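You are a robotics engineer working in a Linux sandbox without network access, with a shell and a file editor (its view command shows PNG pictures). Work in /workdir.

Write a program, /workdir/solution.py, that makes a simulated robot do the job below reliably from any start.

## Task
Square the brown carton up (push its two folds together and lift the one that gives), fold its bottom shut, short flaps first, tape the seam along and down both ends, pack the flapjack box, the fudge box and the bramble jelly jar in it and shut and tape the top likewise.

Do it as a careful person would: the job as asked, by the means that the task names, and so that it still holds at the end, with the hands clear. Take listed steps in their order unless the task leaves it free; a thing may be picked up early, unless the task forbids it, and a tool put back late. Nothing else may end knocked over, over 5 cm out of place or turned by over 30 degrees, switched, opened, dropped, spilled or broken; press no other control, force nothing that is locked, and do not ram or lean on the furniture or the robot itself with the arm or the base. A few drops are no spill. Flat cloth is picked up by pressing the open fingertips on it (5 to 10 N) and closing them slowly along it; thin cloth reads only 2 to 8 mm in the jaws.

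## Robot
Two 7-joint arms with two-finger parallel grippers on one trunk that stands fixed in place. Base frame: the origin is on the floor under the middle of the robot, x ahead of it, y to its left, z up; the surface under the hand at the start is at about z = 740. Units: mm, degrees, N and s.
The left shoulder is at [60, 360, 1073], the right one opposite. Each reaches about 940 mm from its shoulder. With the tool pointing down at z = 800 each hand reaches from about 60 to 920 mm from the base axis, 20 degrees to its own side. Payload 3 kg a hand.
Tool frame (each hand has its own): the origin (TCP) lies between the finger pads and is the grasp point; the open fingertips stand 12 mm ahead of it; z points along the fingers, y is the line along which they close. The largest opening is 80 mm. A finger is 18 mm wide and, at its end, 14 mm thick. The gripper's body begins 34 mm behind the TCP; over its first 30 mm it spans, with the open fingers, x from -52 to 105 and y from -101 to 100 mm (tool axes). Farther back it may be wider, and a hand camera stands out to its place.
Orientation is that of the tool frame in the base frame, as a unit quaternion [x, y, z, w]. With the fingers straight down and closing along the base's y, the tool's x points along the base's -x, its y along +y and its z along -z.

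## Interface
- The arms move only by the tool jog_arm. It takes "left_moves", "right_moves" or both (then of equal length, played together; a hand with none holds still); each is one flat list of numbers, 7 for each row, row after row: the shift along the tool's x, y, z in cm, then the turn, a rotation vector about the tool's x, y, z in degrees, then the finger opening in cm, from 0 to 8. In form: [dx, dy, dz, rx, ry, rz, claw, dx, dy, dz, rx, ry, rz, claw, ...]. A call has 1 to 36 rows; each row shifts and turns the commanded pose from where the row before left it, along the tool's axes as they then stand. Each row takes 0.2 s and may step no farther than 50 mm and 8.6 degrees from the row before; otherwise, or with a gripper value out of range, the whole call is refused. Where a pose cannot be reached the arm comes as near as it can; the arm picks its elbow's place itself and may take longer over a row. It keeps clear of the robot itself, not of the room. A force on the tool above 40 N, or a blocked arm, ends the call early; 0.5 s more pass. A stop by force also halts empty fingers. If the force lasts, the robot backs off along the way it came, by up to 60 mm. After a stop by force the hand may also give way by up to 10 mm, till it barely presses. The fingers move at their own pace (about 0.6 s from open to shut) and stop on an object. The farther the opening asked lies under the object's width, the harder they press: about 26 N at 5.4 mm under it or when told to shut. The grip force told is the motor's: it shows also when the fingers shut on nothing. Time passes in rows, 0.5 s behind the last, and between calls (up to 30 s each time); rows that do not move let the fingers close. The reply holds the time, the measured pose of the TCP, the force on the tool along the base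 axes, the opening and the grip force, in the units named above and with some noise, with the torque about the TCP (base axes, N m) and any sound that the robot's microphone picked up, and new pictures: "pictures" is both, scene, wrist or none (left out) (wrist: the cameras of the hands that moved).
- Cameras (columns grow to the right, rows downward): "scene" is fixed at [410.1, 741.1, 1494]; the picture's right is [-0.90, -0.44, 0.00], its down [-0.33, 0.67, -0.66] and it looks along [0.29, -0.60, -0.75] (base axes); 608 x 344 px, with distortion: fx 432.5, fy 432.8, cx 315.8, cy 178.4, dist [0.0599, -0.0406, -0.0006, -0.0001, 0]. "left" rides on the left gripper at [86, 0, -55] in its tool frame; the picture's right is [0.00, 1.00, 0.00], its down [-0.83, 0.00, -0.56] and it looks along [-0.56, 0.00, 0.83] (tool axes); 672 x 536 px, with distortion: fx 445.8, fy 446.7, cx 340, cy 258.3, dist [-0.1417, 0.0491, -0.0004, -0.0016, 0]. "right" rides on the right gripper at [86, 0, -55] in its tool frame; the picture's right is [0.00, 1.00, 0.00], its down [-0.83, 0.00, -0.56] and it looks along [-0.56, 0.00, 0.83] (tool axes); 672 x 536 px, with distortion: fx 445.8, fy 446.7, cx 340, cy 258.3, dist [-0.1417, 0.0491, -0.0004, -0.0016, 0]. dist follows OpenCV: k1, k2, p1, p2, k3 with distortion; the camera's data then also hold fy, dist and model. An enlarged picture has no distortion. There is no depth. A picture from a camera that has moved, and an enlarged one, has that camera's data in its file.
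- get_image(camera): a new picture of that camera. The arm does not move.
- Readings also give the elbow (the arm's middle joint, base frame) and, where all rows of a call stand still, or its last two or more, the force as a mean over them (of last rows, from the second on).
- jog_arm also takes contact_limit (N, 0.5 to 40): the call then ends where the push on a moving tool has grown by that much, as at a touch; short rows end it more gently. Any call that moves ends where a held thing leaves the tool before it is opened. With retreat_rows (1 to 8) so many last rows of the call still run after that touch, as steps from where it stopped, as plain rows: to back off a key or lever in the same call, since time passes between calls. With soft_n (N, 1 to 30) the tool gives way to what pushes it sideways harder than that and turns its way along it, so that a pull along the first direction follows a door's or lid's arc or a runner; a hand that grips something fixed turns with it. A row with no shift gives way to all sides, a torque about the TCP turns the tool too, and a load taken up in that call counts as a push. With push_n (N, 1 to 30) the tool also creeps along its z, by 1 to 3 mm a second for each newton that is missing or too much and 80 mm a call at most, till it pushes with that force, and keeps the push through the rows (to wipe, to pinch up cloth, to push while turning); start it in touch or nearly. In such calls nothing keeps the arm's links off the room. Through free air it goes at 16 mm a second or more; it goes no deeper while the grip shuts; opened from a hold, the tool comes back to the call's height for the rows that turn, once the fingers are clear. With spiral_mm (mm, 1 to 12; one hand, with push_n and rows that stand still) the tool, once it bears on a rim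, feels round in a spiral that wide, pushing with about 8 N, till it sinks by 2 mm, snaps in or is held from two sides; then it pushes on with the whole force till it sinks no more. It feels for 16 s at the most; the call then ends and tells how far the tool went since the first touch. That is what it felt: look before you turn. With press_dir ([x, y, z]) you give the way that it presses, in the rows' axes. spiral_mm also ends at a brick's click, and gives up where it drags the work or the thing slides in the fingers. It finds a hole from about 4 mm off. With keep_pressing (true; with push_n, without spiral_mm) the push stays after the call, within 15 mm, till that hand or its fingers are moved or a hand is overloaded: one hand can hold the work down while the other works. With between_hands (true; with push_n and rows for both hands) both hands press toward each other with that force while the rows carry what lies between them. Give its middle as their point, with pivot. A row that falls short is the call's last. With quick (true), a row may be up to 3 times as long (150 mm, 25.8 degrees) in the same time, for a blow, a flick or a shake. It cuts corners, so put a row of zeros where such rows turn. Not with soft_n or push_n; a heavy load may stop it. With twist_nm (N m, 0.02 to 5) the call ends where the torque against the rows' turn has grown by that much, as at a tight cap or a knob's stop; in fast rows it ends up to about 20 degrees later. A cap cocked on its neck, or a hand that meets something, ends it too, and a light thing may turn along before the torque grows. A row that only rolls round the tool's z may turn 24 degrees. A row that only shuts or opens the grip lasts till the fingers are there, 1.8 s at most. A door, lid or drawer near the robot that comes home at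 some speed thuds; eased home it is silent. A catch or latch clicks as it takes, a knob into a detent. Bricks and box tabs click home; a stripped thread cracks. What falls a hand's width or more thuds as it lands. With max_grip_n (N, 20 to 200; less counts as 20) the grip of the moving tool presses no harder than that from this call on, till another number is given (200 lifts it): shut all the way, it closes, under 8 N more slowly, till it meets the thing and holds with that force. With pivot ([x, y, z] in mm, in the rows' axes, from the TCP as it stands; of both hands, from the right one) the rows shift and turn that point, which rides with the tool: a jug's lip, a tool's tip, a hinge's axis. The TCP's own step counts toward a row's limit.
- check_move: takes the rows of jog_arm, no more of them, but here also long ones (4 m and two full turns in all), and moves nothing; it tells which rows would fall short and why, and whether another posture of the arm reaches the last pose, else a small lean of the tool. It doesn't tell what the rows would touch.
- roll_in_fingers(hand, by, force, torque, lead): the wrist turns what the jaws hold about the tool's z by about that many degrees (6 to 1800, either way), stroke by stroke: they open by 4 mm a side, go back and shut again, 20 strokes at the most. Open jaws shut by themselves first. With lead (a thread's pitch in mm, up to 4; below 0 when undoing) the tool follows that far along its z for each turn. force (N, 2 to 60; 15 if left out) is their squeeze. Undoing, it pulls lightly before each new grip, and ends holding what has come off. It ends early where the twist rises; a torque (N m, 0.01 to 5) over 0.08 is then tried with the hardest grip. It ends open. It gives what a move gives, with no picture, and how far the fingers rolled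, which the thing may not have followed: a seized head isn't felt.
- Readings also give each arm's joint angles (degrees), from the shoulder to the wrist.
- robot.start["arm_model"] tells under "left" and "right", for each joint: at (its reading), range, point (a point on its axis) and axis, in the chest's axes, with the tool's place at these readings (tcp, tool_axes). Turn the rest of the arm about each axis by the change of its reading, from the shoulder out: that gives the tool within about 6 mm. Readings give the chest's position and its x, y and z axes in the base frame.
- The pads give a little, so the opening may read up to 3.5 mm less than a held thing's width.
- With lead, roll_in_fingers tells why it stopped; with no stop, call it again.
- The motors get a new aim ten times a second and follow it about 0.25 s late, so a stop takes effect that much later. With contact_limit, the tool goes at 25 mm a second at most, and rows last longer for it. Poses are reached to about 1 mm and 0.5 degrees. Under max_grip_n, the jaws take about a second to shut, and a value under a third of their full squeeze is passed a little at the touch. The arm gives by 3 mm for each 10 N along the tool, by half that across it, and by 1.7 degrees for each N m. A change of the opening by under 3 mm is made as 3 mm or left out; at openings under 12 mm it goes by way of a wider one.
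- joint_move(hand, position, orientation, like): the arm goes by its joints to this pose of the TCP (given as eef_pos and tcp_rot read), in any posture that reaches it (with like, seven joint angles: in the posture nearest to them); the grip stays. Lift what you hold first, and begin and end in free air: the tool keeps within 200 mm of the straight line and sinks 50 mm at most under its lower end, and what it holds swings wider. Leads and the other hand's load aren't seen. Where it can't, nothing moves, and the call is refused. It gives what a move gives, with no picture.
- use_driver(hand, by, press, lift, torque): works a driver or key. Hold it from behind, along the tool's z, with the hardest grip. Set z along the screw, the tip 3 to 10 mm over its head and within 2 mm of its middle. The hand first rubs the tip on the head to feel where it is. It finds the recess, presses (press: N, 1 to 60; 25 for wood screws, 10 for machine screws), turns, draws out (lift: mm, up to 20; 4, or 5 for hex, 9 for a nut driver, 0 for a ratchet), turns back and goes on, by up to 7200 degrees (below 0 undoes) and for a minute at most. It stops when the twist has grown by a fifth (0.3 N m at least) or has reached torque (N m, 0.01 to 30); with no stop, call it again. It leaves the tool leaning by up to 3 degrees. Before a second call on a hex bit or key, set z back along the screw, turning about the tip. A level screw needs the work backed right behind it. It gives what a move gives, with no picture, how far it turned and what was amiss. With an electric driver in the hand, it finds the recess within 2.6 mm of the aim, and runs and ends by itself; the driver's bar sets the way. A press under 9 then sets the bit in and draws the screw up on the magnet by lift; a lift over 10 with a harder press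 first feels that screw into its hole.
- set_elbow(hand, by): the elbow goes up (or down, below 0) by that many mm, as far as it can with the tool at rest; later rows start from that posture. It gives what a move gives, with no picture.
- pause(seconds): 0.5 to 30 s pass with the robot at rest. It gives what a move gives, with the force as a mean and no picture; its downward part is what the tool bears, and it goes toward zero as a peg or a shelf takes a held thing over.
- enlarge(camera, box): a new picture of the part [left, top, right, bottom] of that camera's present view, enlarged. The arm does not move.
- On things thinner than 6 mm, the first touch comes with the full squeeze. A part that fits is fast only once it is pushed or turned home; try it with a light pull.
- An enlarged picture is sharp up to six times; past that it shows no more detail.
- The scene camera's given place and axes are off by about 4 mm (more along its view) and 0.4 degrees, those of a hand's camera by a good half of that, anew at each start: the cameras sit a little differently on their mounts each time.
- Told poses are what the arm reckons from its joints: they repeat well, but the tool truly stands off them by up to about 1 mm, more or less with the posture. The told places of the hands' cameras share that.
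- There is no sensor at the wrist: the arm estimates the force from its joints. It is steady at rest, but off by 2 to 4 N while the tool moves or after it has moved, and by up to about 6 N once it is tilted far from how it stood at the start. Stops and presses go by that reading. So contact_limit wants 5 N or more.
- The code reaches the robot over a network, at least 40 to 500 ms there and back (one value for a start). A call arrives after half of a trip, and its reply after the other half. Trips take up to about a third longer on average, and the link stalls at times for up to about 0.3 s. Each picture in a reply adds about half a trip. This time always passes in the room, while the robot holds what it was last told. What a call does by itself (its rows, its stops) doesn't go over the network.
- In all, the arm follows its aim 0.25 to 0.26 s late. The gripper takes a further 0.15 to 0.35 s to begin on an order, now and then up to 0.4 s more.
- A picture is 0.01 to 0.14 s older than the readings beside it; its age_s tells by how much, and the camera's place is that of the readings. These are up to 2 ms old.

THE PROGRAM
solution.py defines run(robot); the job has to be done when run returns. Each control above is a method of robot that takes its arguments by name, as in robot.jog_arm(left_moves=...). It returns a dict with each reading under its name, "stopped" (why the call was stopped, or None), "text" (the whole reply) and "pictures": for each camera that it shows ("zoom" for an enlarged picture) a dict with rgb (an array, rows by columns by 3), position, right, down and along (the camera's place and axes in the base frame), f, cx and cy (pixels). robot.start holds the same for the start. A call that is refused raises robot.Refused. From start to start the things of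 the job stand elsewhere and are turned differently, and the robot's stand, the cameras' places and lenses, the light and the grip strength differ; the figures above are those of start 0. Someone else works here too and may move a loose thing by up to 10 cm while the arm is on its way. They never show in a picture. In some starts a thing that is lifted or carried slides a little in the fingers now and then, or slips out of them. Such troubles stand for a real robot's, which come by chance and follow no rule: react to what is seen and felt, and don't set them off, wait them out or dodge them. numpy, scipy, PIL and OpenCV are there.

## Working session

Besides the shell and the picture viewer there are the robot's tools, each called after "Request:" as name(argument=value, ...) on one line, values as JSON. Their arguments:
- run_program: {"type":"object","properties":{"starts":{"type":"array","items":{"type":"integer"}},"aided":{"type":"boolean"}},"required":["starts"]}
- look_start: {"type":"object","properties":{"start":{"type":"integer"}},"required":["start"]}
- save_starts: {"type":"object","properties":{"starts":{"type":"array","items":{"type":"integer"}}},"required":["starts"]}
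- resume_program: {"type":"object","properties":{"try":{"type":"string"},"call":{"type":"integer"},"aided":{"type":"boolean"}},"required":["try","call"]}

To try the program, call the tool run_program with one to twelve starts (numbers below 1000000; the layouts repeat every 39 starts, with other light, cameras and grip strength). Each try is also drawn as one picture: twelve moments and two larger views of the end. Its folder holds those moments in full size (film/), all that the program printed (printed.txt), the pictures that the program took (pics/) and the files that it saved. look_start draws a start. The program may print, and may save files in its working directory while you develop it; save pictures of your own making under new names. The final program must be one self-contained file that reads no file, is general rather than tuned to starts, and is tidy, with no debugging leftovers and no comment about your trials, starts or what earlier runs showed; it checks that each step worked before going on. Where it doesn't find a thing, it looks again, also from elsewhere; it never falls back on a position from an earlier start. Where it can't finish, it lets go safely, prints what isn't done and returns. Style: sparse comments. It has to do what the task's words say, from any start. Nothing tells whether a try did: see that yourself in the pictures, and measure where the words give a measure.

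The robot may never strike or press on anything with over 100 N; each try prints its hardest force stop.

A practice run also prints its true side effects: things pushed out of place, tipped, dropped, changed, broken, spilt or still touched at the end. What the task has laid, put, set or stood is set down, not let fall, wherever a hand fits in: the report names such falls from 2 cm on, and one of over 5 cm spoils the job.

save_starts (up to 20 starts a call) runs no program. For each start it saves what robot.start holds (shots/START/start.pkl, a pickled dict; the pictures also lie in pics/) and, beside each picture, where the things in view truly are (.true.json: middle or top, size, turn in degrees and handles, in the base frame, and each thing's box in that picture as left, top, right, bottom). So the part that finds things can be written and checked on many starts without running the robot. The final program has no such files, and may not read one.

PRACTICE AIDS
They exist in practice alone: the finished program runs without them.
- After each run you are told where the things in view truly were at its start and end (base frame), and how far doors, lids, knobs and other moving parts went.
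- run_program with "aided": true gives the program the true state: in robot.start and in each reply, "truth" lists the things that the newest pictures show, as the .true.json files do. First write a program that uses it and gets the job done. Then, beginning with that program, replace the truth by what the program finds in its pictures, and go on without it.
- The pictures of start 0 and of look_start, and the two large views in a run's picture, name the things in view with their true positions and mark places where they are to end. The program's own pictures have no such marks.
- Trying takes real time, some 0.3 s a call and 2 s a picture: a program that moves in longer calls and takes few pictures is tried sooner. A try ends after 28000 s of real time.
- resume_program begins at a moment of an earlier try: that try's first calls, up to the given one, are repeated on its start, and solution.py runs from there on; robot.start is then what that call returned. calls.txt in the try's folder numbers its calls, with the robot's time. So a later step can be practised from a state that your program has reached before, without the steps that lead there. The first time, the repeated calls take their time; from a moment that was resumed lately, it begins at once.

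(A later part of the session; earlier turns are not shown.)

```bash
cd /workdir; sed -n 431,880p src/50_job.py
```

```text
    def drag_flat(self, there):
        def make(yaw, h):
            here, press = self.flat.pose, planar(0, LENGTH - WIDTH, yaw, 12) @ facing(-Z, -X)
            return {h: [shift(0, 0, z) @ T @ press for T, z in ((here, 150), (here, 25), (here, 4), (there, 4), (there, 150))]}

        (h, path), = self.approach(self.flat, make, 80, list(itertools.product((0, 60, -60), HANDS))).items()
        self.bot.go(h, path[1], grip=80)
        self.bot.go(h, path[2], step=7)
        self.note('pressed')
        self.bot.go(h, path[3], step=10)
        self.bot.go(h, path[4])
        self.flat.pose = there
        self.locate(self.flat)

    def square_up(self):
        bot = self.bot
        for attempt in range(3):
            start, *style = self.choose_squaring()
            if apart(start, self.flat.pose) > 4:
                self.drag_flat(start)
            else:
                break
        plan = self.approach(self.flat, lambda: squaring_plan(self.flat.pose, *style), 60)
        with self.trying():
            bot.move(part(plan, 1, 3), dict.fromkeys(HANDS, 60), step=25)
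            self.note('tare')
            bot.move(part(plan, 3, 5), step=5)
            self.note('lift')
            bot.move(part(plan, 5, 14), step=12, swing=4, leeway=8)
            self.note('open')
            bot.go('right', *plan['right'][14:], step=30, leeway=40)
            bot.go('left', *plan['left'][14:20], step=12, leeway=15)
            self.note('over')
            bot.wait(14)
            bot.go('left', *plan['left'][18:13:-1], *plan['left'][20:], step=20, leeway=40)
        self.about[0], self.carton.pose = self.carton, style[0]
        self.carton.becomes(OPEN, OPEN, lying=True)
        if not self.sees(self.carton) or abs(self.carton.form[0]) > 15:
            self.about[0] = self.flat
            self.locate(self.flat)
            raise Trouble('the carton did not square up')
        self.note('squared')

    def slide(self, there):
        bot = self.bot
        plan = self.approach_both(partial(sliding_path, self.carton, there), SLIDING_STYLES, 80)
        bot.move(part(plan, 1, 2), dict.fromkeys(HANDS, 80), step=30)
        bot.move(part(plan, 2, 6), step=8, swing=4)
        bot.move(part(plan, 6), step=35)
        self.carton.pose = there
        self.locate(self.carton)
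        self.note('slid')

    def tip_over(self):
        bot, carton = self.bot, self.carton

        def path(h, pitch):
            return tipping_path(carton, carton.pose, self.work, h, pitch)

        if apart(carton.pose, self.work) > 20 and self.pairings(path, PITCHES, 40, carton)[0] < .3:
            self.slide(self.work)
        plan = self.approach_both(path, PITCHES, 40)
        with self.trying():
            bot.move(part(plan, 1, 2), dict.fromkeys(HANDS, 40), step=30)
            self.note('tare')
            bot.move(part(plan, 2, 3), step=8)
            self.note('squeezed')
            bot.move(part(plan, 3, -4), step=20, swing=5, leeway=5)
            self.note('turned')
            bot.move(part(plan, -4, -2), step=5, leeway=5)
            bot.move(part(plan, -2), step=35, leeway=40)
        carton.pose = self.work
        self.expect('the carton did not tip over', *((carton.down, carton.up) if carton.lying else (carton.up, carton.down, True)))
        self.note('tipped')

    def spread_long_flaps(self):
        bot, carton = self.bot, self.carton
        if apart(carton.pose, self.work) > 20:
            self.slide(self.work)
        plan = self.approach(carton, lambda: spreading_plan(carton.frame), 60)
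        bot.move(part(plan, 1, 2), dict.fromkeys(HANDS, 60), step=25)
        bot.move(part(plan, 2, -4), step=12)
        bot.wait(3)
        bot.move(part(plan, -4), step=25)
        self.expect('the long flaps did not stay spread', SPREAD)
        self.note('spread')

    def fold_short_flaps(self):
        """Each flap is bent past shut and held, so that it stays low."""
        bot, carton = self.bot, self.carton
        plan = self.approach(carton, lambda: short_flaps_plan(carton.frame), 0)
        bot.move(part(plan, 1, 2), dict.fromkeys(HANDS, 0), step=20)
        bot.move(part(plan, 2, -5), step=12, leeway=15)
        self.note('short')
        bot.wait(4)
        bot.move(part(plan, -5), step=25)
        self.expect('the short flaps did not stay folded', TUCKED)
        self.note('rest')

    def fold_long_flaps(self):
        bot, carton = self.bot, self.carton
        self.approach(carton, lambda: in_turns(pinning_legs(carton.frame)), {'left': 80, 'right': 60})
        pins, plan = pinning_legs(carton.frame)[0][1], long_flaps_plan(carton.frame)
        if max(carton.form[1::2]) > 20:
            pins = pins[:1] * 3
        bot.go('left', *pins[1:], grip=80, step=15)
        self.note('pinned')
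        for h in HANDS[::-1]:
            if h == 'left':
                carton.form = (*carton.form[:3], AJAR[0], carton.form[4])
                bot.go(h, pins[1], pins[0])
                self.ready([{h: plan[h]}], 60, carton, again=False)
            bot.go(h, *plan[h][1:3], grip=60, step=30)
            bot.go(h, *plan[h][3:-5], step=12)
            self.note('long')
        bot.wait(3)
        bot.move(part(plan, -5), step=25)
        self.expect('the long flaps did not stay folded', AJAR)
        self.note('rest')

    def grasp(self, thing, h, lift, width, balls=()):
        """Shuts the fingers on the thing and lifts it."""
        bot = self.bot
        bot.go(h, bot.aim[h], grip=0)
        bot.wait(1)
        if abs(bot.width(h) - width) > 7:
            bot.go(h, bot.aim[h], lift[0], grip=width + 24, step=10)
            raise Trouble('the fingers did not get the %s' % thing.name)
        self.about.remove(thing)
        bot.holds(h, thing.solids(), balls)
        self.held = h, thing, [*lift[::-1], bot.aim[h]]
        bot.go(h, *lift, step=25)
        self.note('%s %.1f %.1f' % (thing.name, bot.width(h), bot.now[h + '_grasp_force']))
        self.feel_load(width)

    def feel_load(self, width):
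        if self.bot.width(self.held[0]) < width - 10:
            raise Dropped('the %s slipped out of the fingers' % self.held[1].name)

    def set_down(self, path):
        """Lowers what is held along the path, lets go and draws the hand back."""
        bot, h = self.bot, self.held[0]
        bot.go(h, *path[1:-1], step=30)
        bot.go(h, path[-1], step=8)
        self.note('down')
        bot.go(h, path[-1], grip=bot.width(h) + (23 if self.held[1] is self.gun else 14))
        bot.wait(.5)
        bot.holds(h)
        self.held = None
        bot.go(h, *path[-2::-1], step=30)

    def put_back(self):
        h, thing, path = self.held
        self.ready([{h: path}])
        self.set_down(path)
        self.about.append(thing)
        self.note('put back')

    def take_gun(self):
        """A gun that lies too near the wall for an upright hand is taken aslant and laid a little farther off first."""
        bot, gun = self.bot, self.gun
        for _ in range(3):
            self.locate(gun)
            skew = next((a for a in (0, 12) if self.ease({'right': gun_path(gun.pose, a)}, 45, gun) > .2), 24)
            path = self.approach(gun, lambda: {'right': gun_path(gun.pose, skew)[1:]}, 45, lead=1)['right']
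            if self.gun_place is None:
                self.gun_place = gun.pose @ shift(0, 1.3 * skew, 0)
            bot.go('right', *path[1:], grip=45, step=20)
            self.grasp(gun, 'right', [path[2], shift(0, 0, 60) @ path[0]], 22, GUN_BALLS)
            gun.pose, self.held = self.gun_place, ('right', gun, gun_path(self.gun_place))
            if not skew:
                return
            self.put_back()
        raise Trouble('the tape gun is out of reach')

    def return_gun(self):
        if not self.held:
            self.locate(self.gun)
            if apart(self.gun.pose, self.gun_place, 1.5) > 30:
                self.take_gun()
        if self.held:
            self.put_back()
        self.gun_place = None

    def bring_gun(self):
        """A gun that has slid in the fingers is taken anew."""
        for last in (False, False, True):
            self.take_gun()
            self.approach(self.carton, lambda: in_turns(taping_legs(self.carton.frame).values()), {'left': 80})
            self.feel_load(22)
            if last or self.eyes.shows_roller(self.bot.measured('right') @ inv(GRIP), self.eyes.view('left')):
                return
            self.put_back()

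    def lay_tape(self):
        """True if the tape was heard to unwind on every face and to be cut. Where it is not heard, the gun presses harder."""
        bot, carton = self.bot, self.carton
        paces = {'above': 45, 'come': 30, 'far': 5, 'aside': 30, 'along': 10, 'near': 4, 'off': 20, 'let go': 40, 'leave': 30}
        faces = {'far': 'far', 'up': 'far', 'begin': 'seam', 'along': 'seam', 'near': 'near', 'down': 'near', 'cut': 'blade'}
        depths, whole = dict(TAPE_DEPTHS), True
        legs = partial(taping_legs, carton.frame, depths)
        for name in legs():
            h, path = legs()[name]
            bot.go(h, *path, grip={'above': 80, 'aside': 70}.get(name), step=paces.get(name, 8), swing=5 if h == 'right' else 8)
            while name in faces and ('snap' if name == 'cut' else 'rip') not in bot.now.get('heard', ''):
                if depths[faces[name]] >= 13:
                    whole = False
                    break
                depths[faces[name]] += 2
                self.note('deeper')
                bot.go(h, legs()[name][1][-1])
            self.feel_load(22)
            self.note(name)
        return whole

    def tape(self):
        carton = self.carton
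        if not self.laid:
            if self.taping_ease(carton.frame, carton, self.gun) < .3:
                place = self.best_place(carton.pose, self.taping_eases)
                if apart(place, carton.pose) > 8:
                    self.slide(place)
            self.bring_gun()
            self.laid = self.lay_tape()
        self.return_gun()
        whole, self.laid = self.laid, False
        self.expect('the tape does not hold the flaps', SHUT)
        self.note('taped')
        if not (whole and self.eyes.taped(carton)):
            raise Trouble('the tape does not lie along the seam and down both ends')

    def handling_ease(self, good, h, path):
        opening = good.size[1] + 14
        tops = [*self.board.solids(), Box(self.board.pose, TABLE_LOW, TABLE_HIGH)]
        return self.ease({h: path}, opening, good) if margin(hand_points(opening), path, tops) > 3 else 0

    def has_missed(self, T):
        return any(np.abs(T - miss).max() < 8 and np.linalg.norm(rotvec(T, miss)) < .1 for miss in self.missed)

    def picks(self, good, holds, hands):
        """The holds and hands with which the good is easy to take, the best first."""
        found = []
        for hold, h in itertools.product(holds, hands):
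            path = picking_path(good, hold)
            found.append((min(self.handling_ease(good, h, path), .16 if self.has_missed(path[2]) else 1), hold, h))
            if sum(score > .6 for score, *_ in found) == 3:
                break
        return [pick for score, *pick in sorted(found, key=lambda f: -min(f[0], .6)) if score > .15]

    def carry(self, good, picks, places):
        """Takes the good by one of the picks and lets it go at the end of one of the paths that `places` gives for that hold."""
        (h, path), = self.approach(good, lambda hold, h: {h: picking_path(good, hold)}, good.size[1] + 14, picks, lead=1).items()
        hold = inv(good.middle(good.pose, good.form)) @ path[2]
        self.missed.append(path[2])
        self.bot.go(h, *path[1:3], step=15)
        self.grasp(good, h, path[3:], good.size[1])
        self.missed[-1] = places(hold)[0][-1]
        path = self.approach(self.about[0], lambda k: {h: places(hold)[k]}, None, [(k,) for k in range(len(places(hold)))])[h]
        self.feel_load(good.size[1])
        self.set_down(path)
        self.missed.pop()
        T = path[-1] @ inv(hold)
        good.pose, good.form = planar(*T[:2, 3], yaw_of(T), BOARD_LEVEL), (0, 0, T[2, 3] - good.height - BOARD_LEVEL)
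        self.note('placed')

    def packing_holds(self, good):
        if isinstance(good, Jar):
            return [] if good.lying else [planar(0, 0, a, good.height - 5) @ facing(-Z, -X) for a in (0, -45, 45, -90, 90, 180)]
        return [planar(x, 0, a, good.height - 6) @ turn(Y, -20) @ facing(-Z, X) for x in (0, -12, 12) for a in (180, 0)]

    def packing_paths(self, good, hold=None):
        """The boxes go one on the other in the middle, the only place where the hand fits in; the jar stands beside them."""
        flapjack, fudge, jar = self.goods
        floor = self.carton.frame @ shift(0, 0, -LONG_WALL)
        if good is jar:
            ends = [[floor @ shift(x, 0, z) @ facing(-Z, -X) for x, z in ((53, 100), (57, 72.5))]]
        else:
            level, hold = good.height + (flapjack.size[2] if good is fudge else 0), self.packing_holds(good)[1]
            ends = [[floor @ planar(x, 5 * side, 90 * side, level + z) @ hold for x, z in ((0, 25), (-6, 2))] for side in (1, -1)]
        return [[raised(end[0], CARRY_LEVEL)] + end for end in ends]

    @contextlib.contextmanager
    def foreseeing(self):
        """Within this, the carton is taken to stand at the place of work, ready to be packed."""
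        real, self.carton = (self.about[0], self.carton), Carton()
        self.about[0], self.carton.pose = self.carton, self.work
        self.carton.becomes(SPREAD, SHUT)
        try:
            yield
        finally:
            self.about[0], self.carton = real

    def free_spot(self, good, hold, h, hands):
        """A path that stands the good on a free spot where one of the hands can take it for packing."""
        sample = type(good)(good.name, good.colours[0], *good.size)
        with self.foreseeing():
            near = self.carton.solids() + [Box(self.work, FOOTPRINT.min(0) - 15, FOOTPRINT.max(0) + 15)]
        near += self.solids(good)
        spots = [self.board.pose @ shift(v, u, 0) for v in range(-130, 131, 65) for u in range(-180, 361, 45)]
        rooms = [margin([(0, 0, 5), (0, 0, 150)], [T], near) for T in spots]
        for k, yaw in itertools.product(np.argsort(rooms)[:-17:-1], range(0, 360, 45)):
            sample.pose = spots[k] @ turn(Z, yaw)
            T = sample.pose @ shift(0, 0, good.height + 1.5) @ hold
            path = [raised(T, CARRY_LEVEL), shift(0, 0, 30) @ T, T]
            free = margin(sample.solids()[0].points(15), [ORIGIN], near) > 18
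            if free and not self.has_missed(T) and self.handling_ease(good, h, path) > .4:
                with self.foreseeing():
                    if any(self.handling_ease(good, hand, picking_path(sample, grip)) > .3
                           for hand in hands for grip in self.packing_holds(sample)[:2]):
                        return path

    def set_aside(self, good, hands):
        """Stands the good upright where it is easier to take. False if it cannot be."""
        if good.lying:
            holds = [shift(0, 0, z) @ turn(Y, -tilt) @ shift(0, 0, 8) @ facing(-Z, X) for tilt, z in ((62, 0), (68, 2), (73, 4), (77, 8))]
        elif isinstance(good, Jar):
            holds = [planar(0, 0, a, good.height - 12) @ turn(Y, tilt) @ facing(-Z, X) for tilt in (0, -25, -45) for a in range(0, 360, 45)]
        else:
            holds = [planar(x * good.size[0], 0, a, good.height - 10) @ turn(X, skew) @ turn(Y, tilt) @ facing(-Z, X)
                     for skew in (0, 10, -10, 20, -20) for x in (0, -.25, .25) for tilt in (0, -25, -45) for a in (0, 180)]
        for pick in self.picks(good, holds, HANDS):
            path = self.free_spot(good, *pick, hands)
            if path:
                self.carry(good, [pick], lambda hold: [path])
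                self.about.append(good)
                self.locate(good)
                return True
        return False

    def packers(self, good):
        return [h for h in HANDS if any(self.ease({h: path}, 50, self.carton, *self.goods) > .15 for path in self.packing_paths(good))]

    def is_awkward(self, good):
        """Whether the good is in the carton's way, or could not be taken from beside its spread flaps."""
        room = margin(FOOTPRINT, [self.work], good.solids())
        self.bot.note('room', good.name, round(room))
        with self.foreseeing():
            return room < 20 or room < 170 and not (good.lying or self.picks(good, self.packing_holds(good), self.packers(good)))

    def make_room(self):
        for good in filter(self.is_awkward, self.goods):
            with self.foreseeing():
                hands = self.packers(good)
            for _ in range(3):
                with self.trying():
                    self.locate(good)
                    self.set_aside(good, hands)
                    break

    def put_in(self, good):
        hands = self.packers(good)
        self.locate(good)
        for _ in range(3):
            picks = self.picks(good, self.packing_holds(good), hands)
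            if picks:
                return self.carry(good, picks, partial(self.packing_paths, good))
            # Either the good itself is set aside, or what stands in the way.
            near = sorted((other for other in self.goods if other in self.about), key=lambda other: apart(other.pose, good.pose, 0))
            if not any(self.set_aside(other, hands) for other in near[:2]):
                break
        raise Trouble('the %s is out of reach' % good.name)

    def pack(self, good):
        carton, eyes = self.carton, self.eyes
        if good in self.about:
            self.put_in(good)
        hands = sorted(HANDS, key=lambda h: apart(self.bot.aim[h], carton.pose, 0))
        if eyes.shows(good, carton, [eyes.view(hands[0])]):
            return
        for h in hands:
            if eyes.shows(good, carton, self.view_of(h, carton.frame[:3, 3], vec(125, 160, 90) * SIDE[h] + yaw_of(carton.pose), (20, 30), 330)):
                return
        self.about.append(good)
        raise Trouble('the %s does not show in the carton' % good.name)

    def recover(self, trouble):
        """Takes the hands off the work; what one of them still holds is put back."""
        bot = self.bot
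        if self.held and (isinstance(trouble, Dropped) or bot.width(self.held[0]) < 10):
            h, thing, path = self.held
            thing.pose = shift(*(bot.aim[h] - path[-1])[:2, 3], 0) @ thing.pose
            if thing is self.gun or min(solid.distance(thing.pose[:3, 3] + 20 * Z) for solid in self.carton.solids()) > 0:
                self.about.append(thing)
            bot.holds(h)
            bot.opening[h], self.held = 80, None
        for h in HANDS:
            with contextlib.suppress(Trouble):
                back = bot.aim[h] @ shift(0, 0, -20)
                bot.go(h, back, raised(back, max(back[2, 3], min(back[2, 3] + 120, CARRY_LEVEL + 40))), step=20)
        if self.held:
            self.put_back()

    def let_go(self):
        """Lowers what is held till it touches, and leaves it there."""
        bot, h = self.bot, self.held[0]
        with contextlib.suppress(Stopped):
            bot.go(h, raised(bot.aim[h], BOARD_LEVEL), step=12, contact_limit=8)
        bot.go(h, bot.aim[h], shift(0, 0, 150) @ bot.aim[h], grip=80, step=10)
        bot.holds(h)

    @contextlib.contextmanager
    def trying(self):
        """For moves that must not be made twice: if one goes wrong they end, and the look that follows tells what came of them."""
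        try:
            yield
        except Trouble as trouble:
            self.note('TROUBLE (trying) %s' % trouble)
            self.recover(trouble)

    def persist(self, step):
        """A step is tried three times, and more often if things only slip."""
        patience = 6
        while True:
            try:
                return step()
            except Trouble as trouble:
                self.note('TROUBLE %s' % trouble)
                self.recover(trouble)
                patience -= 1 if isinstance(trouble, Dropped) else 2
                if patience <= 0:
                    raise

    def do(self):
        closing = [self.fold_short_flaps, self.fold_long_flaps]
        stages = [('square the carton up', [self.survey, self.choose_station, self.make_room, self.square_up]),
                  ('fold the bottom shut', [self.tip_over, self.spread_long_flaps, *closing]), ('tape the bottom', [self.tape]),
                  ('turn the carton over', [self.tip_over, self.tip_over, self.make_room, self.spread_long_flaps]),
                  *[('pack the ' + good.name, [partial(self.pack, good)]) for good in self.goods],
                  ('fold the top shut', closing), ('tape the top', [self.tape])]
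        try:
            while stages:
                for step in stages[0][1]:
                    self.persist(step)
                del stages[0]
        except (Trouble, self.bot.robot.Refused) as trouble:
            print('Stopped: %s. Not done: %s.' % (trouble, ', '.join(name for name, _ in stages)))
        with contextlib.suppress(Trouble, self.bot.robot.Refused):
            if self.held:
                self.let_go()
            if self.board.pose is not None:
                self.rest(*HANDS)


def run(robot):
    Job(robot).do()
```

Request:
run_program(starts=[92,99,100,101,90,103,80,87,94,102,107,111], aided=true)

```text
start 92: the program ran to its end; ended at 791 s after 350 calls; force stops 0; side effects: none; picture: runs/057_start92/film.png
truly, at the start (base frame, mm): brown carton middle [589.0, -364.0, 754.0], turned -135.0 degrees; flapjack box middle [785.0, -196.0, 772.0], turned 51.0 degrees; brown carton inside top [557.0, -333.0, 835.0], turned -135.0 degrees; fudge box middle [628.0, -119.0, 770.0], turned 63.0 degrees; bramble jelly jar middle [850.0, -305.0, 783.0], turned 168.0 degrees; brown carton back bottom flap middle [411.0, -412.0, 763.0], turned to 0.0 degrees (shut 90.0, open 0.0); brown carton back wall middle [475.0, -477.0, 763.0], turned to 178.0 degrees (shut 90.0, open 0.0); packing board middle [518.0, -435.0, 746.0], turned -135.0 degrees; brown carton back top flap middle [540.0, -542.0, 763.0], turned to 0.0 degrees (shut 90.0, open 0.0); blue tape gun middle [305.0, -651.0, 781.0], turned -40.0 degrees; brown carton front bottom flap middle [524.0, -299.0, 754.0], turned to 0.0 degrees (shut 90.0, open 0.0); brown carton left bottom flap middle [552.0, -277.0, 760.0], turned to 0.0 degrees (shut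 90.0, open 0.0); brown carton left wall middle [614.0, -340.0, 760.0], turned to 2.0 degrees (shut 90.0, open 0.0); brown carton front top flap middle [653.0, -429.0, 754.0], turned to 0.0 degrees (shut 90.0, open 0.0); brown carton left top flap middle [675.0, -402.0, 760.0], turned to 0.0 degrees (shut 90.0, open 0.0); orange middle [819.0, 281.0, 832.0], turned -131.0 degrees
truly, at the end (base frame, mm): brown carton middle [541.0, -185.0, 804.0], turned -4.0 degrees; blue tape gun middle [307.0, -648.0, 781.0], turned -40.0 degrees
truly, parts that move: brown carton back bottom flap turns from 90 (shut) to 0 (open) degrees: 0 at the start, -106 to 91 on the way, 90 at the end; brown carton back wall turns from 90 (shut) to 0 (open) degrees: 178 at the start, 46.5 to 178 on the way, 91 at the end; brown carton back top flap turns from 90 (shut) to 0 (open) degrees: 0 at the start, -103.6 to 89.8 on the way, 89.7 at the end; brown carton front bottom flap turns from 90 (shut) to 0 (open) degrees: 0 at the start, -107.2 to 90.3 on the way, 90 at the end; brown carton left bottom flap turns from 90 (shut) to 0 (open) degrees: 0 at the start, 0 to 111.2 on the way, 89.7 at the end; brown carton left wall turns from 90 (shut) to 0 (open) degrees: 2 at the start, 2 to 133.5 on the way, 89 at the end; brown carton front top flap turns from 90 (shut) to 0 (open) degrees: 0 at the start, -103.9 to 89.9 on the way, 89.9 at the end; brown carton left top flap turns from 90 (shut) to 0 (open) degrees: 0 at the start, 0 to 108.4 on the way, 89.7 at the end

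start 99: the program ran to its end; ended at 924 s after 416 calls; force stops 0; side effects: none; picture: runs/057_start99/film.png
truly, at the start (base frame, mm): brown carton middle [618.0, -349.0, 754.0], turned -135.0 degrees; flapjack box middle [808.0, -90.0, 767.0], turned 134.0 degrees; brown carton inside top [587.0, -317.0, 835.0], turned -135.0 degrees; fudge box middle [670.0, -126.0, 770.0], turned -71.0 degrees; bramble jelly jar middle [782.0, -305.0, 783.0], turned 130.0 degrees; brown carton back wall middle [504.0, -462.0, 763.0], turned to 178.0 degrees (shut 90.0, open 0.0); brown carton back bottom flap middle [440.0, -397.0, 763.0], turned to 0.0 degrees (shut 90.0, open 0.0); brown carton back top flap middle [569.0, -527.0, 763.0], turned to 0.0 degrees (shut 90.0, open 0.0); packing board middle [547.0, -419.0, 746.0], turned -135.0 degrees; brown carton front bottom flap middle [554.0, -284.0, 754.0], turned to 0.0 degrees (shut 90.0, open 0.0); brown carton left wall middle [643.0, -324.0, 760.0], turned to 2.0 degrees (shut 90.0, open 0.0); brown carton left bottom flap middle [581.0, -262.0, 760.0], turned to 0.0 degrees (shut 90.0, open 0.0); brown carton front top flap middle [682.0, -414.0, 754.0], turned to 0.0 degrees (shut 90.0, open 0.0); blue tape gun middle [334.0, -635.0, 781.0], turned -40.0 degrees; brown carton left top flap middle [704.0, -387.0, 760.0], turned to 0.0 degrees (shut 90.0, open 0.0); orange middle [819.0, 281.0, 832.0], turned -131.0 degrees
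truly, at the end (base frame, mm): brown carton middle [527.0, -165.0, 804.0], turned -9.0 degrees; blue tape gun middle [336.0, -632.0, 781.0], turned -40.0 degrees; brown carton back top flap middle [512.0, -298.0, 883.0], turned to 46.5 degrees (shut 90.0, open 0.0); brown carton back wall middle [508.0, -327.0, 804.0], turned to 92.4 degrees (shut 90.0, open 0.0); packing board middle [547.0, -420.0, 746.0], turned -135.0 degrees; brown carton left top flap middle [442.0, -232.0, 852.0], turned to 88.6 degrees (shut 90.0, open 0.0)
truly, parts that move: brown carton back wall turns from 90 (shut) to 0 (open) degrees: 178 at the start, 47.2 to 178 on the way, 92.4 at the end; brown carton back bottom flap turns from 90 (shut) to 0 (open) degrees: 0 at the start, -106.4 to 90.7 on the way, 90 at the end; brown carton back top flap turns from 90 (shut) to 0 (open) degrees: 0 at the start, -103.7 to 89.5 on the way, 46.5 at the end; brown carton front bottom flap turns from 90 (shut) to 0 (open) degrees: 0 at the start, -105.6 to 90.3 on the way, 90 at the end; brown carton left wall turns from 90 (shut) to 0 (open) degrees: 2 at the start, 2 to 132.8 on the way, 87.6 at the end; brown carton left bottom flap turns from 90 (shut) to 0 (open) degrees: 0 at the start, 0 to 111.2 on the way, 89.7 at the end; brown carton front top flap turns from 90 (shut) to 0 (open) degrees: 0 at the start, -103.3 to 86.3 on the way, 40.7 at the end; brown carton left top flap turns from 90 (shut) to 0 (open) degrees: 0 at the start, -22.4 to 103.6 on the way, 88.6 at the end
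Stopped: the arms have no way to their next move. Not done: tape the top.

start 100: the program ran to its end; ended at 840 s after 360 calls; force stops 0; side effects: none; picture: runs/057_start100/film.png
truly, at the start (base frame, mm): brown carton middle [597.0, -361.0, 754.0], turned -135.0 degrees; flapjack box middle [755.0, -193.0, 772.0], turned -68.0 degrees; brown carton inside top [566.0, -329.0, 835.0], turned -135.0 degrees; fudge box middle [641.0, -122.0, 770.0], turned 155.0 degrees; bramble jelly jar middle [813.0, -337.0, 783.0], turned -159.0 degrees; brown carton back wall middle [484.0, -474.0, 763.0], turned to 178.0 degrees (shut 90.0, open 0.0); brown carton back bottom flap middle [419.0, -409.0, 763.0], turned to 0.0 degrees (shut 90.0, open 0.0); brown carton back top flap middle [549.0, -538.0, 763.0], turned to 0.0 degrees (shut 90.0, open 0.0); packing board middle [526.0, -431.0, 746.0], turned -135.0 degrees; blue tape gun middle [315.0, -648.0, 781.0], turned -40.0 degrees; brown carton front bottom flap middle [532.0, -296.0, 754.0], turned to 0.0 degrees (shut 90.0, open 0.0); brown carton front top flap middle [662.0, -425.0, 754.0], turned to 0.0 degrees (shut 90.0, open 0.0); brown carton left wall middle [622.0, -336.0, 760.0], turned to 2.0 degrees (shut 90.0, open 0.0); brown carton left bottom flap middle [560.0, -274.0, 760.0], turned to 0.0 degrees (shut 90.0, open 0.0); brown carton left top flap middle [684.0, -398.0, 760.0], turned to 0.0 degrees (shut 90.0, open 0.0); orange middle [819.0, 281.0, 832.0], turned -131.0 degrees
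truly, at the end (base frame, mm): brown carton middle [547.0, -183.0, 804.0], turned -3.0 degrees; blue tape gun middle [314.0, -647.0, 781.0], turned -40.0 degrees
truly, parts that move: brown carton back wall turns from 90 (shut) to 0 (open) degrees: 178 at the start, 47 to 178 on the way, 90.3 at the end; brown carton back bottom flap turns from 90 (shut) to 0 (open) degrees: 0 at the start, -106 to 90.3 on the way, 90 at the end; brown carton back top flap turns from 90 (shut) to 0 (open) degrees: 0 at the start, -103.6 to 89.3 on the way, 89.2 at the end; brown carton front bottom flap turns from 90 (shut) to 0 (open) degrees: 0 at the start, -105.2 to 90.3 on the way, 90 at the end; brown carton front top flap turns from 90 (shut) to 0 (open) degrees: 0 at the start, -103.5 to 89.4 on the way, 89.4 at the end; brown carton left wall turns from 90 (shut) to 0 (open) degrees: 2 at the start, 2 to 133 on the way, 89.7 at the end; brown carton left bottom flap turns from 90 (shut) to 0 (open) degrees: 0 at the start, 0 to 110.5 on the way, 89.7 at the end; brown carton left top flap turns from 90 (shut) to 0 (open) degrees: 0 at the start, 0 to 106.8 on the way, 89.7 at the end

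start 101: the program ran to its end; ended at 921 s after 406 calls; force stops 0; side effects: none; picture: runs/057_start101/film.png
truly, at the start (base frame, mm): brown carton middle [607.0, -358.0, 754.0], turned -135.0 degrees; flapjack box middle [759.0, -199.0, 772.0], turned -140.0 degrees; brown carton inside top [575.0, -326.0, 835.0], turned -135.0 degrees; fudge box middle [648.0, -107.0, 770.0], turned -80.0 degrees; bramble jelly jar middle [817.0, -248.0, 783.0], turned 115.0 degrees; brown carton back wall middle [494.0, -471.0, 763.0], turned to 178.0 degrees (shut 90.0, open 0.0); brown carton back top flap middle [558.0, -535.0, 763.0], turned to 0.0 degrees (shut 90.0, open 0.0); brown carton back bottom flap middle [429.0, -406.0, 763.0], turned to 0.0 degrees (shut 90.0, open 0.0); packing board middle [536.0, -429.0, 746.0], turned -135.0 degrees; brown carton front top flap middle [671.0, -422.0, 754.0], turned to 0.0 degrees (shut 90.0, open 0.0); brown carton left wall middle [632.0, -333.0, 760.0], turned to 2.0 degrees (shut 90.0, open 0.0); brown carton front bottom flap middle [542.0, -293.0, 754.0], turned to 0.0 degrees (shut 90.0, open 0.0); brown carton left top flap middle [693.0, -395.0, 760.0], turned to 0.0 degrees (shut 90.0, open 0.0); blue tape gun middle [324.0, -645.0, 781.0], turned -40.0 degrees; brown carton left bottom flap middle [570.0, -271.0, 760.0], turned to 0.0 degrees (shut 90.0, open 0.0); orange middle [819.0, 281.0, 832.0], turned -131.0 degrees
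truly, at the end (base frame, mm): brown carton middle [546.0, -190.0, 804.0], turned -4.0 degrees; blue tape gun middle [325.0, -645.0, 781.0], turned -40.0 degrees
truly, parts that move: brown carton back wall turns from 90 (shut) to 0 (open) degrees: 178 at the start, 46.7 to 178 on the way, 90.9 at the end; brown carton back top flap turns from 90 (shut) to 0 (open) degrees: 0 at the start, -104.3 to 90.1 on the way, 90 at the end; brown carton back bottom flap turns from 90 (shut) to 0 (open) degrees: 0 at the start, -105.8 to 91 on the way, 90 at the end; brown carton front top flap turns from 90 (shut) to 0 (open) degrees: 0 at the start, -104 to 90.1 on the way, 90 at the end; brown carton left wall turns from 90 (shut) to 0 (open) degrees: 2 at the start, 2 to 133.3 on the way, 89.1 at the end; brown carton front bottom flap turns from 90 (shut) to 0 (open) degrees: 0 at the start, -106 to 90.3 on the way, 90 at the end; brown carton left top flap turns from 90 (shut) to 0 (open) degrees: 0 at the start, 0 to 107.7 on the way, 89.7 at the end; brown carton left bottom flap turns from 90 (shut) to 0 (open) degrees: 0 at the start, 0 to 112.9 on the way, 89.7 at the end

start 90: the program ran to its end; ended at 696 s after 301 calls; force stops 0; side effects: none; picture: runs/057_start90/film.png
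truly, at the start (base frame, mm): brown carton middle [595.0, 105.0, 754.0], turned -87.0 degrees; flapjack box middle [697.0, 323.0, 772.0], turned -5.0 degrees; brown carton inside top [551.0, 103.0, 835.0], turned -87.0 degrees; fudge box middle [444.0, 435.0, 770.0], turned 167.0 degrees; bramble jelly jar middle [722.0, 424.0, 783.0], turned -78.0 degrees; brown carton back bottom flap middle [512.0, -59.0, 763.0], turned to 0.0 degrees (shut 90.0, open 0.0); brown carton back wall middle [603.0, -55.0, 763.0], turned to 178.0 degrees (shut 90.0, open 0.0); packing board middle [577.0, 43.0, 746.0], turned -90.0 degrees; brown carton front bottom flap middle [504.0, 100.0, 754.0], turned to 0.0 degrees (shut 90.0, open 0.0); brown carton left bottom flap middle [506.0, 136.0, 760.0], turned to 0.0 degrees (shut 90.0, open 0.0); brown carton back top flap middle [694.0, -50.0, 763.0], turned to 0.0 degrees (shut 90.0, open 0.0); blue tape gun middle [580.0, -259.0, 781.0], turned 5.0 degrees; brown carton left wall middle [594.0, 140.0, 760.0], turned to 2.0 degrees (shut 90.0, open 0.0); brown carton front top flap middle [687.0, 109.0, 754.0], turned to 0.0 degrees (shut 90.0, open 0.0); brown carton left top flap middle [681.0, 144.0, 760.0], turned to 0.0 degrees (shut 90.0, open 0.0)
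truly, at the end (base frame, mm): brown carton middle [531.0, 133.0, 804.0], turned -13.0 degrees; brown carton back top flap middle [505.0, 12.0, 855.0], turned to 89.9 degrees (shut 90.0, open 0.0); brown carton back wall middle [496.0, -27.0, 804.0], turned to 90.2 degrees (shut 90.0, open 0.0); blue tape gun middle [581.0, -256.0, 781.0], turned 5.0 degrees; brown carton left top flap middle [439.0, 69.0, 851.0], turned to 89.7 degrees (shut 90.0, open 0.0); brown carton right top flap middle [588.0, 36.0, 851.0], turned to 89.7 degrees (shut 90.0, open 0.0); brown carton front top flap middle [522.0, 93.0, 855.0], turned to 90.0 degrees (shut 90.0, open 0.0); brown carton left wall middle [399.0, 78.0, 804.0], turned to 89.8 degrees (shut 90.0, open 0.0); brown carton right wall middle [627.0, 27.0, 804.0], turned to 89.8 degrees (shut 90.0, open 0.0); brown carton left bottom flap middle [439.0, 69.0, 757.0], turned to 89.7 degrees (shut 90.0, open 0.0)
truly, parts that move: brown carton back bottom flap turns from 90 (shut) to 0 (open) degrees: 0 at the start, -106.9 to 91 on the way, 90 at the end; brown carton back wall turns from 90 (shut) to 0 (open) degrees: 178 at the start, 47.1 to 178 on the way, 90.2 at the end; brown carton front bottom flap turns from 90 (shut) to 0 (open) degrees: 0 at the start, -106.1 to 90.3 on the way, 90 at the end; brown carton left bottom flap turns from 90 (shut) to 0 (open) degrees: 0 at the start, 0 to 111.5 on the way, 89.7 at the end; brown carton back top flap turns from 90 (shut) to 0 (open) degrees: 0 at the start, -104.4 to 90 on the way, 89.9 at the end; brown carton left wall turns from 90 (shut) to 0 (open) degrees: 2 at the start, 2 to 132.9 on the way, 89.8 at the end; brown carton front top flap turns from 90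 (shut) to 0 (open) degrees: 0 at the start, -103.9 to 90 on the way, 90 at the end; brown carton left top flap turns from 90 (shut) to 0 (open) degrees: 0 at the start, 0 to 109.8 on the way, 89.7 at the end

start 103: the program ran to its end; ended at 321 s after 131 calls; force stops 0; side effects: treat gun on the floor; picture: runs/057_start103/film.png
truly, at the start (base frame, mm): brown carton middle [570.0, 103.0, 754.0], turned -90.0 degrees; flapjack box middle [595.0, 378.0, 772.0], turned 173.0 degrees; brown carton inside top [526.0, 103.0, 835.0], turned -90.0 degrees; fudge box middle [473.0, 352.0, 770.0], turned 26.0 degrees; bramble jelly jar middle [672.0, 261.0, 783.0], turned 1.0 degrees; brown carton back wall middle [570.0, -57.0, 763.0], turned to 178.0 degrees (shut 90.0, open 0.0); brown carton back bottom flap middle [478.0, -57.0, 763.0], turned to 0.0 degrees (shut 90.0, open 0.0); packing board middle [570.0, 3.0, 746.0], turned -90.0 degrees; brown carton back top flap middle [661.0, -58.0, 763.0], turned to 0.0 degrees (shut 90.0, open 0.0); brown carton left wall middle [570.0, 138.0, 760.0], turned to 2.0 degrees (shut 90.0, open 0.0); brown carton front bottom flap middle [479.0, 103.0, 754.0], turned to 0.0 degrees (shut 90.0, open 0.0); brown carton left bottom flap middle [483.0, 138.0, 760.0], turned to 0.0 degrees (shut 90.0, open 0.0); brown carton front top flap middle [662.0, 102.0, 754.0], turned to 0.0 degrees (shut 90.0, open 0.0); brown carton left top flap middle [658.0, 137.0, 760.0], turned to 0.0 degrees (shut 90.0, open 0.0); blue tape gun middle [573.0, -300.0, 781.0], turned 5.0 degrees; mandarin middle [339.0, 779.0, 878.0], turned 160.0 degrees
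truly, at the end (base frame, mm): brown carton middle [543.0, 90.0, 883.0], turned 169.0 degrees; flapjack box middle [595.0, 378.0, 772.0], turned 173.0 degrees; brown carton inside top [528.0, 9.0, 928.0], turned 169.0 degrees; fudge box middle [473.0, 352.0, 770.0], turned 26.0 degrees; bramble jelly jar middle [672.0, 261.0, 783.0], turned 1.0 degrees; brown carton right bottom flap middle [453.0, 23.0, 930.0], turned to 90.0 degrees (shut 90.0, open 0.0); brown carton right wall middle [413.0, 31.0, 883.0], turned to 89.9 degrees (shut 90.0, open 0.0); brown carton back bottom flap middle [520.0, -31.0, 934.0], turned to 90.2 degrees (shut 90.0, open 0.0); brown carton front bottom flap middle [535.0, 50.0, 934.0], turned to 90.3 degrees (shut 90.0, open 0.0); brown carton back wall middle [512.0, -71.0, 883.0], turned to 90.1 degrees (shut 90.0, open 0.0); brown carton left bottom flap middle [602.0, -5.0, 930.0], turned to 90.0 degrees (shut 90.0, open 0.0); brown carton right top flap middle [413.0, 31.0, 796.0], turned to 0.3 degrees (shut 90.0, open 0.0); mandarin middle [339.0, 779.0, 878.0], turned 160.0 degrees; orange middle [281.0, 728.0, 832.0], turned -86.0 degrees; apple middle [348.0, 754.0, 827.0], turned -160.0 degrees; apple middle [274.0, 774.0, 891.0], turned -2.0 degrees
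truly, parts that move: brown carton back wall turns from 90 (shut) to 0 (open) degrees: 178 at the start, 47.4 to 178 on the way, 90.1 at the end; brown carton back bottom flap turns from 90 (shut) to 0 (open) degrees: 0 at the start, -106.7 to 91.2 on the way, 90.2 at the end; brown carton back top flap turns from 90 (shut) to 0 (open) degrees: 0 at the start, 0 to 1.2 on the way, 0.4 at the end; brown carton left wall turns from 90 (shut) to 0 (open) degrees: 2 at the start, 2 to 132.6 on the way, 89.9 at the end; brown carton front bottom flap turns from 90 (shut) to 0 (open) degrees: 0 at the start, -105.7 to 90.3 on the way, 90.3 at the end; brown carton left bottom flap turns from 90 (shut) to 0 (open) degrees: 0 at the start, 0 to 112.9 on the way, 90 at the end; brown carton front top flap turns from 90 (shut) to 0 (open) degrees: 0 at the start, 0 to 1.1 on the way, 1.1 at the end; brown carton left top flap turns from 90 (shut) to 0 (open) degrees: 0 at the start, 0 to 0 on the way, 0 at the end
Stopped: the arms have no way to their next move. Not done: tape the bottom, turn the carton over, pack the flapjack box, pack the fudge box, pack the bramble jelly jar, fold the top shut, tape the top.

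start 80: the program ran to its end; ended at 501 s after 253 calls; force stops 0; side effects: none; picture: runs/057_start80/film.png
truly, at the start (base frame, mm): brown carton middle [697.0, 123.0, 754.0], turned -83.0 degrees; flapjack box middle [833.0, 420.0, 772.0], turned -93.0 degrees; brown carton inside top [653.0, 118.0, 835.0], turned -83.0 degrees; fudge box middle [624.0, 433.0, 770.0], turned 120.0 degrees; bramble jelly jar middle [811.0, 318.0, 783.0], turned 178.0 degrees; brown carton back bottom flap middle [626.0, -47.0, 763.0], turned to 0.0 degrees (shut 90.0, open 0.0); brown carton back wall middle [717.0, -35.0, 763.0], turned to 178.0 degrees (shut 90.0, open 0.0); brown carton front bottom flap middle [607.0, 112.0, 754.0], turned to 0.0 degrees (shut 90.0, open 0.0); brown carton left bottom flap middle [606.0, 148.0, 760.0], turned to 0.0 degrees (shut 90.0, open 0.0); packing board middle [729.0, 52.0, 746.0], turned -91.0 degrees; brown carton left wall middle [693.0, 158.0, 760.0], turned to 2.0 degrees (shut 90.0, open 0.0); brown carton back top flap middle [807.0, -24.0, 763.0], turned to 0.0 degrees (shut 90.0, open 0.0); brown carton front top flap middle [788.0, 134.0, 754.0], turned to 0.0 degrees (shut 90.0, open 0.0); brown carton left top flap middle [780.0, 169.0, 760.0], turned to 0.0 degrees (shut 90.0, open 0.0); blue tape gun middle [730.0, -251.0, 781.0], turned 4.0 degrees
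truly, at the end (base frame, mm): flapjack box middle [833.0, 420.0, 772.0], turned -93.0 degrees; brown carton inside top [482.0, -262.0, 176.0], turned 88.0 degrees; fudge box middle [624.0, 433.0, 770.0], turned 120.0 degrees; bramble jelly jar middle [811.0, 318.0, 783.0], turned 178.0 degrees
truly, parts that move: brown carton back bottom flap turns from 90 (shut) to 0 (open) degrees: 0 at the start, -106.2 to 90.7 on the way, 46.6 at the end; brown carton back wall turns from 90 (shut) to 0 (open) degrees: 178 at the start, 47.2 to 178 on the way, 92 at the end; brown carton front bottom flap turns from 90 (shut) to 0 (open) degrees: 0 at the start, -105 to 90.3 on the way, 46.9 at the end; brown carton left bottom flap turns from 90 (shut) to 0 (open) degrees: 0 at the start, 0 to 109.7 on the way, 88.6 at the end; brown carton left wall turns from 90 (shut) to 0 (open) degrees: 2 at the start, 2 to 132.8 on the way, 88 at the end; brown carton back top flap turns from 90 (shut) to 0 (open) degrees: 0 at the start, 0 to 1.7 on the way, 1.6 at the end; brown carton front top flap turns from 90 (shut) to 0 (open) degrees: 0 at the start, -0.3 to 0.8 on the way, -0.3 at the end; brown carton left top flap turns from 90 (shut) to 0 (open) degrees: 0 at the start, 0 to 0 on the way, 0 at the end
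Stopped: the arms have no way to their next move. Not done: tape the bottom, turn the carton over, pack the flapjack box, pack the fudge box, pack the bramble jelly jar, fold the top shut, tape the top.

start 87: the program ran to its end; ended at 538 s after 227 calls; force stops 0; side effects: none; picture: runs/057_start87/film.png
truly, at the start (base frame, mm): brown carton middle [682.0, 126.0, 754.0], turned -90.0 degrees; flapjack box middle [705.0, 433.0, 771.0], turned 158.0 degrees; brown carton inside top [637.0, 126.0, 835.0], turned -90.0 degrees; fudge box middle [578.0, 432.0, 769.0], turned -69.0 degrees; bramble jelly jar middle [727.0, 306.0, 783.0], turned 35.0 degrees; brown carton back bottom flap middle [591.0, -34.0, 763.0], turned to 0.0 degrees (shut 90.0, open 0.0); brown carton back wall middle [682.0, -34.0, 763.0], turned to 178.0 degrees (shut 90.0, open 0.0); packing board middle [682.0, 26.0, 746.0], turned -90.0 degrees; brown carton front bottom flap middle [591.0, 126.0, 754.0], turned to 0.0 degrees (shut 90.0, open 0.0); brown carton left bottom flap middle [595.0, 161.0, 760.0], turned to 0.0 degrees (shut 90.0, open 0.0); brown carton back top flap middle [773.0, -34.0, 763.0], turned to 0.0 degrees (shut 90.0, open 0.0); brown carton left wall middle [682.0, 161.0, 760.0], turned to 2.0 degrees (shut 90.0, open 0.0); blue tape gun middle [685.0, -277.0, 781.0], turned 5.0 degrees; brown carton front top flap middle [773.0, 126.0, 754.0], turned to 0.0 degrees (shut 90.0, open 0.0); brown carton left top flap middle [770.0, 161.0, 760.0], turned to 0.0 degrees (shut 90.0, open 0.0)
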